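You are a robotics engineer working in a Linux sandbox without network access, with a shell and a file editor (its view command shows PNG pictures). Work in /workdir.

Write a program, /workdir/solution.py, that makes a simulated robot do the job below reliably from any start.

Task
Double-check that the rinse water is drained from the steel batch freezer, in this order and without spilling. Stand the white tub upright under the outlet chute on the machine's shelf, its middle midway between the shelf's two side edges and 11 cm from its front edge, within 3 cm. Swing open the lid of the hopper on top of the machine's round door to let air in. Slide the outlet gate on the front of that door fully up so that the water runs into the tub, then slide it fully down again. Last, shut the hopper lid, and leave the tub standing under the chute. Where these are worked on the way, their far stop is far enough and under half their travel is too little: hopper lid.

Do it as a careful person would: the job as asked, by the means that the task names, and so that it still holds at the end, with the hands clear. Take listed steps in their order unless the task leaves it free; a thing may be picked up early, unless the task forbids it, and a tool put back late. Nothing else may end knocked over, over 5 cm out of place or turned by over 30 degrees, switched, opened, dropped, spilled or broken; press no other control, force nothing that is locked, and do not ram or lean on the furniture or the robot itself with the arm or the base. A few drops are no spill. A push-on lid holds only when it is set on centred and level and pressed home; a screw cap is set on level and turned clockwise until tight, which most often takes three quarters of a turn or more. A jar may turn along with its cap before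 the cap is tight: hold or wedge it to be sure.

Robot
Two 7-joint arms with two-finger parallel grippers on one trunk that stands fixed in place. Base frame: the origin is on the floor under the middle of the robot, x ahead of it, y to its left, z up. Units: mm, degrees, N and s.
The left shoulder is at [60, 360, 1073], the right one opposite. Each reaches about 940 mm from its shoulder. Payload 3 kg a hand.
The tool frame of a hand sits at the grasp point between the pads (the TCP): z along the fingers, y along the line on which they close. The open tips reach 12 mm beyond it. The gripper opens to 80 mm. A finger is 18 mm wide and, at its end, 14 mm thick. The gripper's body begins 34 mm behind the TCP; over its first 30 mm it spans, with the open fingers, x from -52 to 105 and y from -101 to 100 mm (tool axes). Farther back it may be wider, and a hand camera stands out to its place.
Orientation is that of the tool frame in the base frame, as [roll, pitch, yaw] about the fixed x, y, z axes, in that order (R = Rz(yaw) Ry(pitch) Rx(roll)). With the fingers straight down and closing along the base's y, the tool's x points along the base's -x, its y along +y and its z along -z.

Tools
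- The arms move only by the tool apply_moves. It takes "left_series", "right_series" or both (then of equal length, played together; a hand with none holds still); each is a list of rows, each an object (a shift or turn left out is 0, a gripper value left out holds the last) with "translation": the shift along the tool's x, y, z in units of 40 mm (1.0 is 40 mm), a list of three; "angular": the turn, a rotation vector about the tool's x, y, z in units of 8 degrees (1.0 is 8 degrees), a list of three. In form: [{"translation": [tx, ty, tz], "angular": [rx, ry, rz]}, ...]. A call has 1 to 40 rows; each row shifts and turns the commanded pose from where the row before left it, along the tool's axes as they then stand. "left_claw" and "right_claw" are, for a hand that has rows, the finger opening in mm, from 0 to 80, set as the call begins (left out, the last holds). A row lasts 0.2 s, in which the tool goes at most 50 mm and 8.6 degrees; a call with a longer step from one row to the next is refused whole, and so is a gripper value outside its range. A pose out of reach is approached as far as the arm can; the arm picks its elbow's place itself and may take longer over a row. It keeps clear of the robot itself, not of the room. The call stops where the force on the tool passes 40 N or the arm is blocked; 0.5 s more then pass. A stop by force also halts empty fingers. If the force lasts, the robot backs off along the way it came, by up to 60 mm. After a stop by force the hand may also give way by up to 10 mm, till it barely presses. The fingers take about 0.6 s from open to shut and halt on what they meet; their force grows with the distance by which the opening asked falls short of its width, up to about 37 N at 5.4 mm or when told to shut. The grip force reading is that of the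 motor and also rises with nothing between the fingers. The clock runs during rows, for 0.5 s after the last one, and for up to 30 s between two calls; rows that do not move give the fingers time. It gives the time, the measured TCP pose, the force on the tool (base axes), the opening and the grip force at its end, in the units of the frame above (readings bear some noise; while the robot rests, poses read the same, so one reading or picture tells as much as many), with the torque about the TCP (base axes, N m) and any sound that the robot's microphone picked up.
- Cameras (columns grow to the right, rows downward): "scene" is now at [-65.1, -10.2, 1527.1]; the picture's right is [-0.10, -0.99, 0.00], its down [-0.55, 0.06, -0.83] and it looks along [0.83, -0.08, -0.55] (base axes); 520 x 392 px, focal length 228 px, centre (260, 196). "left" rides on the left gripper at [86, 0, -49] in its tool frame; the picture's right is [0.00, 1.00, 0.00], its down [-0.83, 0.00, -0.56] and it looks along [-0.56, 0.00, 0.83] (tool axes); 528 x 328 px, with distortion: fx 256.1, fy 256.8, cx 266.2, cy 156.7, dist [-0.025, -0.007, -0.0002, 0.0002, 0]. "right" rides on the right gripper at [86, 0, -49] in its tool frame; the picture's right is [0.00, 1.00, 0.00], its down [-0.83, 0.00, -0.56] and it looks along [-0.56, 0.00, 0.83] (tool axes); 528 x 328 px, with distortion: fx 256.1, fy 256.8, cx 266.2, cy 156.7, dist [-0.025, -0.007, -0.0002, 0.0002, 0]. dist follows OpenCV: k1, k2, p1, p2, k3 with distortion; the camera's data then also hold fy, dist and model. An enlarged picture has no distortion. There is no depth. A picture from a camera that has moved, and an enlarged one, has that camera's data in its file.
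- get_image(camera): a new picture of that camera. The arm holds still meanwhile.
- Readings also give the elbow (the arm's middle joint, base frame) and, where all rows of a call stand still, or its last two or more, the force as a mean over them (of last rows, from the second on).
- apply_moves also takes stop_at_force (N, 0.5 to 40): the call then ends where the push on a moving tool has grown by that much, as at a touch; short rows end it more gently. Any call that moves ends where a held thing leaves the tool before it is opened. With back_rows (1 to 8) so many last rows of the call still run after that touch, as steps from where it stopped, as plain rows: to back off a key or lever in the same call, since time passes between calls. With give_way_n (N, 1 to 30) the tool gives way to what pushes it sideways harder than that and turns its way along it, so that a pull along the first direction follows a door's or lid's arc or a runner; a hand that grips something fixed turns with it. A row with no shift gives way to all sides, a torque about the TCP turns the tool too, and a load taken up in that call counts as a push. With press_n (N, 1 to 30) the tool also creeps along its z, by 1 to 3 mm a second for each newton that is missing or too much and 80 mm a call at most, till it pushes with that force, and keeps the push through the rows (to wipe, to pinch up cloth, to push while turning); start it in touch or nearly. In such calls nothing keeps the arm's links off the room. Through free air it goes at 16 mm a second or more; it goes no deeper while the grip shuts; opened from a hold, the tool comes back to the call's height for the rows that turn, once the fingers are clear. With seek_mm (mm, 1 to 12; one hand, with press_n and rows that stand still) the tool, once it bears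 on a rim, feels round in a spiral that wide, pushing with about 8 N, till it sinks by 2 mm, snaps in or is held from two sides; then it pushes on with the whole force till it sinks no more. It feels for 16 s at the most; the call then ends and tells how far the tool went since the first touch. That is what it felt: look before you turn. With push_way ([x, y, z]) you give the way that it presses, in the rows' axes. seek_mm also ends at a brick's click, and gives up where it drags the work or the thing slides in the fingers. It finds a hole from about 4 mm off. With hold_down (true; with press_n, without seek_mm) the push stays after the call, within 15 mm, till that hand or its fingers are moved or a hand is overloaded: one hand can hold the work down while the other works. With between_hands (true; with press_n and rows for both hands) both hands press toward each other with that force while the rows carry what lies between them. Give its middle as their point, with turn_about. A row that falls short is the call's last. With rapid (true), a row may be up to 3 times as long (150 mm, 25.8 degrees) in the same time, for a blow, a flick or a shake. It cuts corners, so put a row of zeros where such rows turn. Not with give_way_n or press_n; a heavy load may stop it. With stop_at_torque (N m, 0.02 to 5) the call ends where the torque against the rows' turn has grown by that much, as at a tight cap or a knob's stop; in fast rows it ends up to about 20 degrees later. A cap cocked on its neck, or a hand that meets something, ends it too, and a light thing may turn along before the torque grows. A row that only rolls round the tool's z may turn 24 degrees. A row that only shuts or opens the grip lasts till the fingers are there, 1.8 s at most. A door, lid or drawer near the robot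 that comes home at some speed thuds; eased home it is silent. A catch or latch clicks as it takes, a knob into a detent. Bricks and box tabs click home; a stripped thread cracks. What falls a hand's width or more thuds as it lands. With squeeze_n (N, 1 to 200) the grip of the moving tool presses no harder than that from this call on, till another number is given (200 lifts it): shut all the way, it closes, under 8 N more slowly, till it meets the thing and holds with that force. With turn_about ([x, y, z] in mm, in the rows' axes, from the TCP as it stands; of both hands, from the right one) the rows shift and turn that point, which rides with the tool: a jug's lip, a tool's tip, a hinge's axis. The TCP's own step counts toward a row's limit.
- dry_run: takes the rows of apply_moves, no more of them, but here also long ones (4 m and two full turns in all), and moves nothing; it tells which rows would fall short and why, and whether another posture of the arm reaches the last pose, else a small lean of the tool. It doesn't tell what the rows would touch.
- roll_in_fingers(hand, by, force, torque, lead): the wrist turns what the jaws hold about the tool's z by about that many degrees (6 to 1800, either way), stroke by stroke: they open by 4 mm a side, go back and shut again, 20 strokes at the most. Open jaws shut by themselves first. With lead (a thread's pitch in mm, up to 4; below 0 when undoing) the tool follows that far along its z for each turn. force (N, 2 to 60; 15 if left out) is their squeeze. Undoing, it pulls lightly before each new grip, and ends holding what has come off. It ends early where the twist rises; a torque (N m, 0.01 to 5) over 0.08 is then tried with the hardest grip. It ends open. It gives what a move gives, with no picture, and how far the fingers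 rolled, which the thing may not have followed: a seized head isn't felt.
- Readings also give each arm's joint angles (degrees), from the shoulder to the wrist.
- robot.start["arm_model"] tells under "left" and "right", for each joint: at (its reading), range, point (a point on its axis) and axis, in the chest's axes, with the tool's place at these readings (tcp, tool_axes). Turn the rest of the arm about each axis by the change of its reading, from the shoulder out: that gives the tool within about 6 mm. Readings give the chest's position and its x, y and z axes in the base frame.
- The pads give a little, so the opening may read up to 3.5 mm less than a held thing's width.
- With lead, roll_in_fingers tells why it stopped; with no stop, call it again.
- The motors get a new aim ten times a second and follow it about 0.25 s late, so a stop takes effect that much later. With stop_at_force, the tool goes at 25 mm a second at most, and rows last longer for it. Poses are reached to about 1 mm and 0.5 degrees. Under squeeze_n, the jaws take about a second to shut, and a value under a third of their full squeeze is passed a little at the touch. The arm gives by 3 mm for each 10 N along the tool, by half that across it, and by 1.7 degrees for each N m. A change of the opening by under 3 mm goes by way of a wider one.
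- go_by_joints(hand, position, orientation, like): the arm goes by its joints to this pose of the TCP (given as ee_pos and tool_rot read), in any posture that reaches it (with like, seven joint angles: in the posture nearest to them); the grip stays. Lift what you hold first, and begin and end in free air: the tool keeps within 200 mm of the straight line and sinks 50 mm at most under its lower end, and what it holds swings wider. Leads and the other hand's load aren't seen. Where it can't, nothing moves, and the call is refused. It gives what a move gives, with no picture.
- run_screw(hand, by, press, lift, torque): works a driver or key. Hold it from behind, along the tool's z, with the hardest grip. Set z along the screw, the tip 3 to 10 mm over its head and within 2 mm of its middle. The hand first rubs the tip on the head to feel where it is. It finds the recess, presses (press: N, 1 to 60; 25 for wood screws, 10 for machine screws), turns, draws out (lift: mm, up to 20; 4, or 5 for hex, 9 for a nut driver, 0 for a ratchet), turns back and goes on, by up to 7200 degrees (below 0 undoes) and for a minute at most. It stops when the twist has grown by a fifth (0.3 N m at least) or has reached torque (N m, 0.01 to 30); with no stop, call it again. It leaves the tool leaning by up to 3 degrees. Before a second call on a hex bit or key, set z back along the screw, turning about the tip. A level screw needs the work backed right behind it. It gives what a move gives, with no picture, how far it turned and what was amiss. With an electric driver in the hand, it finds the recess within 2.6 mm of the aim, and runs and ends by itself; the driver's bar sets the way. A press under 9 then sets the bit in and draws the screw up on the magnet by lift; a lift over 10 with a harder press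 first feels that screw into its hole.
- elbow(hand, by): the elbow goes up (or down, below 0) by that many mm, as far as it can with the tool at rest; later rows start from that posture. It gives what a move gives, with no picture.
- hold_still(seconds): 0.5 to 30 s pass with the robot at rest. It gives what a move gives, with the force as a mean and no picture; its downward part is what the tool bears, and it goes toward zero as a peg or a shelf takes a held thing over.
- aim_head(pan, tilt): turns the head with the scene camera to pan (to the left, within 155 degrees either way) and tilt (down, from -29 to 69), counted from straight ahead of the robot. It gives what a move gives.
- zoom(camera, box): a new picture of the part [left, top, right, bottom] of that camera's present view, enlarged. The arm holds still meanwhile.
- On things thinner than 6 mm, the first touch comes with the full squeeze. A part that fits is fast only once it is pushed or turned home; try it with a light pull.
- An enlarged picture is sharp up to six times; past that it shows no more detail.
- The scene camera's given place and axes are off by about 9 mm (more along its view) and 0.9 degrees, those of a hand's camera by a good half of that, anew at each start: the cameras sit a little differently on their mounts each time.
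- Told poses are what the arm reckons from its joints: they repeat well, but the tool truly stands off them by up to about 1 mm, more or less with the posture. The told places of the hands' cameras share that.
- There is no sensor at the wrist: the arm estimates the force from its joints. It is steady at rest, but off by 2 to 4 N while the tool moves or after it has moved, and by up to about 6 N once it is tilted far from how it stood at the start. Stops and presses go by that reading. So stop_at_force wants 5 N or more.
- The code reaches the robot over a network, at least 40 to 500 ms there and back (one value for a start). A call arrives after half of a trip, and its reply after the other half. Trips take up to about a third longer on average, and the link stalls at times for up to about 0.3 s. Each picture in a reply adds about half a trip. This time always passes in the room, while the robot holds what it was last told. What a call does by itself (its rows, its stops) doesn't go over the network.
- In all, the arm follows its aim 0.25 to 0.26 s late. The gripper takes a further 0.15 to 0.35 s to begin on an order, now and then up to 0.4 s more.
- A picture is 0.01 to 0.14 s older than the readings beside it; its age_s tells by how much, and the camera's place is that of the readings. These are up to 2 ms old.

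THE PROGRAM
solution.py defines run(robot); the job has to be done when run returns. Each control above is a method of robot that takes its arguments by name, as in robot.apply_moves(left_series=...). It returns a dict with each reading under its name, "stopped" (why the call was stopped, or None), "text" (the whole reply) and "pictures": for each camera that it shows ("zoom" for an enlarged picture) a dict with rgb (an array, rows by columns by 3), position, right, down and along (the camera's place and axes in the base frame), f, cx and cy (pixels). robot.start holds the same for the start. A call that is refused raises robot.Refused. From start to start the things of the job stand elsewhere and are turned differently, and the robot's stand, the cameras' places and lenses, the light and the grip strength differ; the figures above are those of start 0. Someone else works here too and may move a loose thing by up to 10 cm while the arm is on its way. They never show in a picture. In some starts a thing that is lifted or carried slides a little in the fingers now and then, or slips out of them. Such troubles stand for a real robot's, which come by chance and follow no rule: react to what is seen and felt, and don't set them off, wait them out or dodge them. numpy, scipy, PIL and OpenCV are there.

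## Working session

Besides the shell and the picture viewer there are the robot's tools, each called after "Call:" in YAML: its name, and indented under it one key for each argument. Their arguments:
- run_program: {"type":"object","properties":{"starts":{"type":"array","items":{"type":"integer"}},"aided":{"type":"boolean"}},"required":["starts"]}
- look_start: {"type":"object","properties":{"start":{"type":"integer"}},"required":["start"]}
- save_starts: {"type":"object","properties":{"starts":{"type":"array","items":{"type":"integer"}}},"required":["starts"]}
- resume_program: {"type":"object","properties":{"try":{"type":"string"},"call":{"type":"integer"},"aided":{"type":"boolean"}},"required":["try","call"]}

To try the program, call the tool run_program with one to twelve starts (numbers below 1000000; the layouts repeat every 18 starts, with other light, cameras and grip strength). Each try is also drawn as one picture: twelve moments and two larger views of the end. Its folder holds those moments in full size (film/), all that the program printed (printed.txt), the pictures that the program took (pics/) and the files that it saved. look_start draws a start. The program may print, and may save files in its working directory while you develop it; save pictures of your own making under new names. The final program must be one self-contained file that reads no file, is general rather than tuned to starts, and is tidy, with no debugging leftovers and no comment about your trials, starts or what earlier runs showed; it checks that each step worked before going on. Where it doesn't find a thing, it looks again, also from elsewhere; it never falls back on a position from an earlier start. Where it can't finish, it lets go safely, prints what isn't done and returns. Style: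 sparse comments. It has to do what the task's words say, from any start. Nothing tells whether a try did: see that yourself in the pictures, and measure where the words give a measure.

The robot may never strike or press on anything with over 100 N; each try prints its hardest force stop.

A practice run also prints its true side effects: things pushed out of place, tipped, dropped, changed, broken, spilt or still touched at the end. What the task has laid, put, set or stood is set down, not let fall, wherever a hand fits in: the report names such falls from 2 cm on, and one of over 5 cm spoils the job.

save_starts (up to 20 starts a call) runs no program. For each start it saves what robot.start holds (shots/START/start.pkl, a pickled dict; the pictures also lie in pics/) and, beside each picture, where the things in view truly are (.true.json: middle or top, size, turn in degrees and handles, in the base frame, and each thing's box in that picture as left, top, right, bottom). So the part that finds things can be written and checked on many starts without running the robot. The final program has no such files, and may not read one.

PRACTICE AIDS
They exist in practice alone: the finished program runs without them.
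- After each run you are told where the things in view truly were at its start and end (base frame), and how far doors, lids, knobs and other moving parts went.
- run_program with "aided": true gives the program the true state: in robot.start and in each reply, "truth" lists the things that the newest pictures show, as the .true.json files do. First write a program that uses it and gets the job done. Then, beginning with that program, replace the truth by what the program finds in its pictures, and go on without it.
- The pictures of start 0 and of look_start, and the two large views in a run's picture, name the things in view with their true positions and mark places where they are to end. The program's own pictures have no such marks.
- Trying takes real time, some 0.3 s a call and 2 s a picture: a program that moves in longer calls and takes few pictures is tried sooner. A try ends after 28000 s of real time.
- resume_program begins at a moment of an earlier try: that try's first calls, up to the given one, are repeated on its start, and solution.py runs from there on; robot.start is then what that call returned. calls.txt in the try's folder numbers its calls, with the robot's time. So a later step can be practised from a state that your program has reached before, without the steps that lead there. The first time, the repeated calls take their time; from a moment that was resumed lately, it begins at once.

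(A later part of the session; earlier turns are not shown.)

View /workdir/runs/037_start194/film.png

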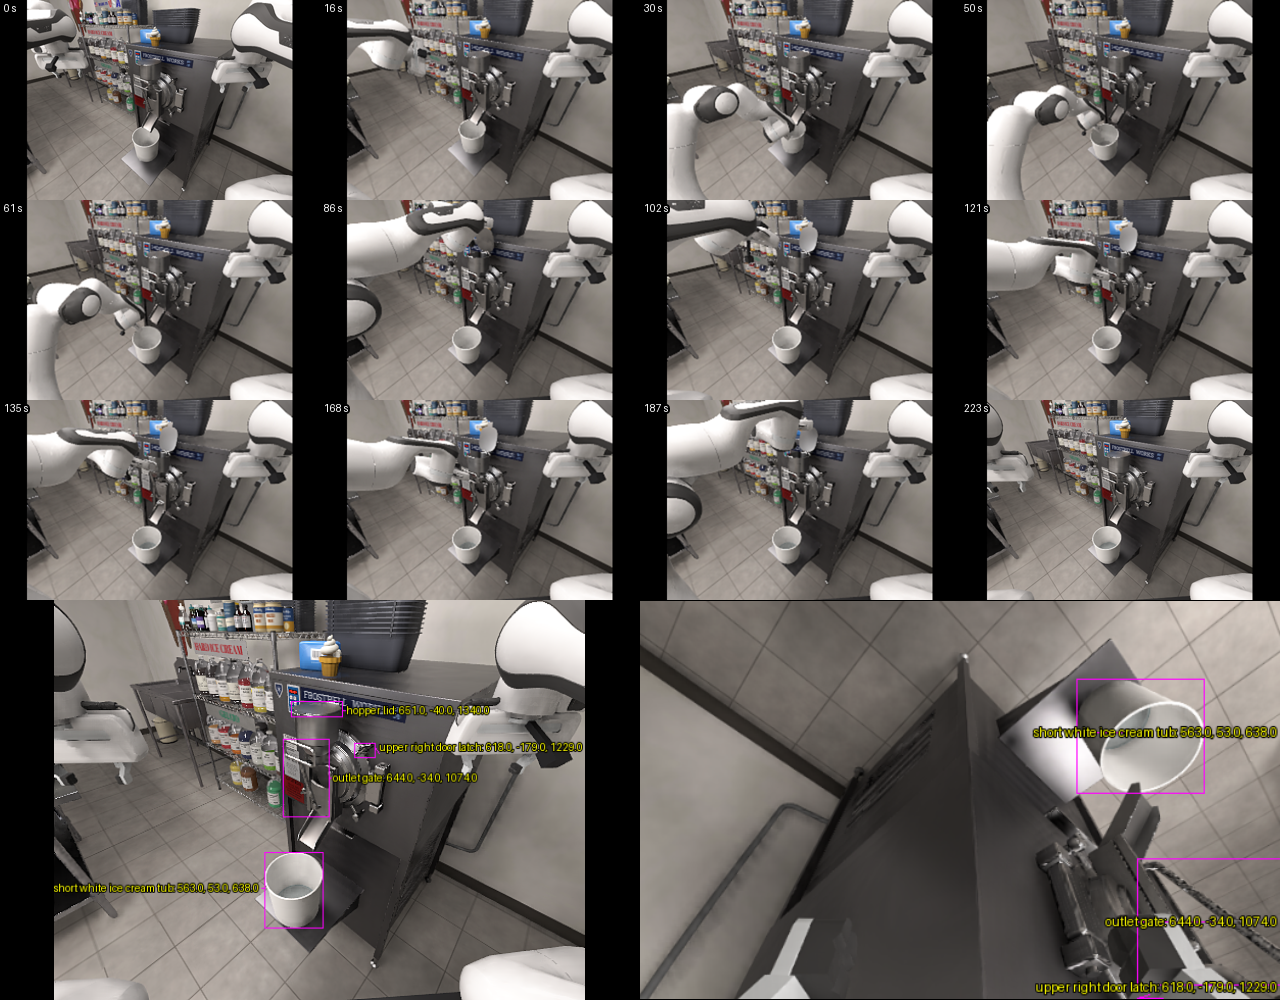

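```bash
cd /workdir && for d in runs/036_* runs/037_*; do cmp -s solution.py $d/solution.py && s=same || s=DIFF; echo "$d $s: $(tr '\n' '|' < $d/printed.txt)"; done; grep -n "#" solution.py | head -40
```

```text
runs/036_start180 same: Done: the water is drained into the tub; gate and lid are shut.|
runs/036_start181 same: Done: the water is drained into the tub; gate and lid are shut.|
runs/036_start182 same: Done: the water is drained into the tub; gate and lid are shut.|
runs/036_start183 same: Done: the water is drained into the tub; gate and lid are shut.|
runs/036_start184 same: Done: the water is drained into the tub; gate and lid are shut.|
runs/036_start185 same: Done: the water is drained into the tub; gate and lid are shut.|
runs/036_start186 same: Done: the water is drained into the tub; gate and lid are shut.|
runs/036_start187 same: Done: the water is drained into the tub; gate and lid are shut.|
runs/036_start188 same: Done: the water is drained into the tub; gate and lid are shut.|
runs/037_start189 same: Done: the water is drained into the tub; gate and lid are shut.|
runs/037_start190 same: Done: the water is drained into the tub; gate and lid are shut.|
runs/037_start191 same: Done: the water is drained into the tub; gate and lid are shut.|
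runs/037_start192 same: Done: the water is drained into the tub; gate and lid are shut.|
runs/037_start193 same: Done: the water is drained into the tub; gate and lid are shut.|
runs/037_start194 same: Done: the water is drained into the tub; gate and lid are shut.|
runs/037_start195 same: Done: the water is drained into the tub; gate and lid are shut.|
runs/037_start196 same: Done: the water is drained into the tub; gate and lid are shut.|
runs/037_start197 same: Done: the water is drained into the tub; gate and lid are shut.|
19:REST_AHEAD = 340.0  # base frame
22:# Labels on the front: colour, y, (left, right, bottom, top), the sides with a clean edge.
34:HOOK_FREE, HOOK_BEARING = 80.0, 87.0  # from the tub's middle to the shut fingers inside it
35:CLEAR_OF_CHUTE = -30.0  # the tub's y up to which the hand has room to grip its rim
450:# Where the hand's camera looks at the labels from: eye, target, roll.
582:            # Rising a little on the way keeps the tub from tipping forward.
736:        # The inner finger has to be midway up the loop to come out freely.
```

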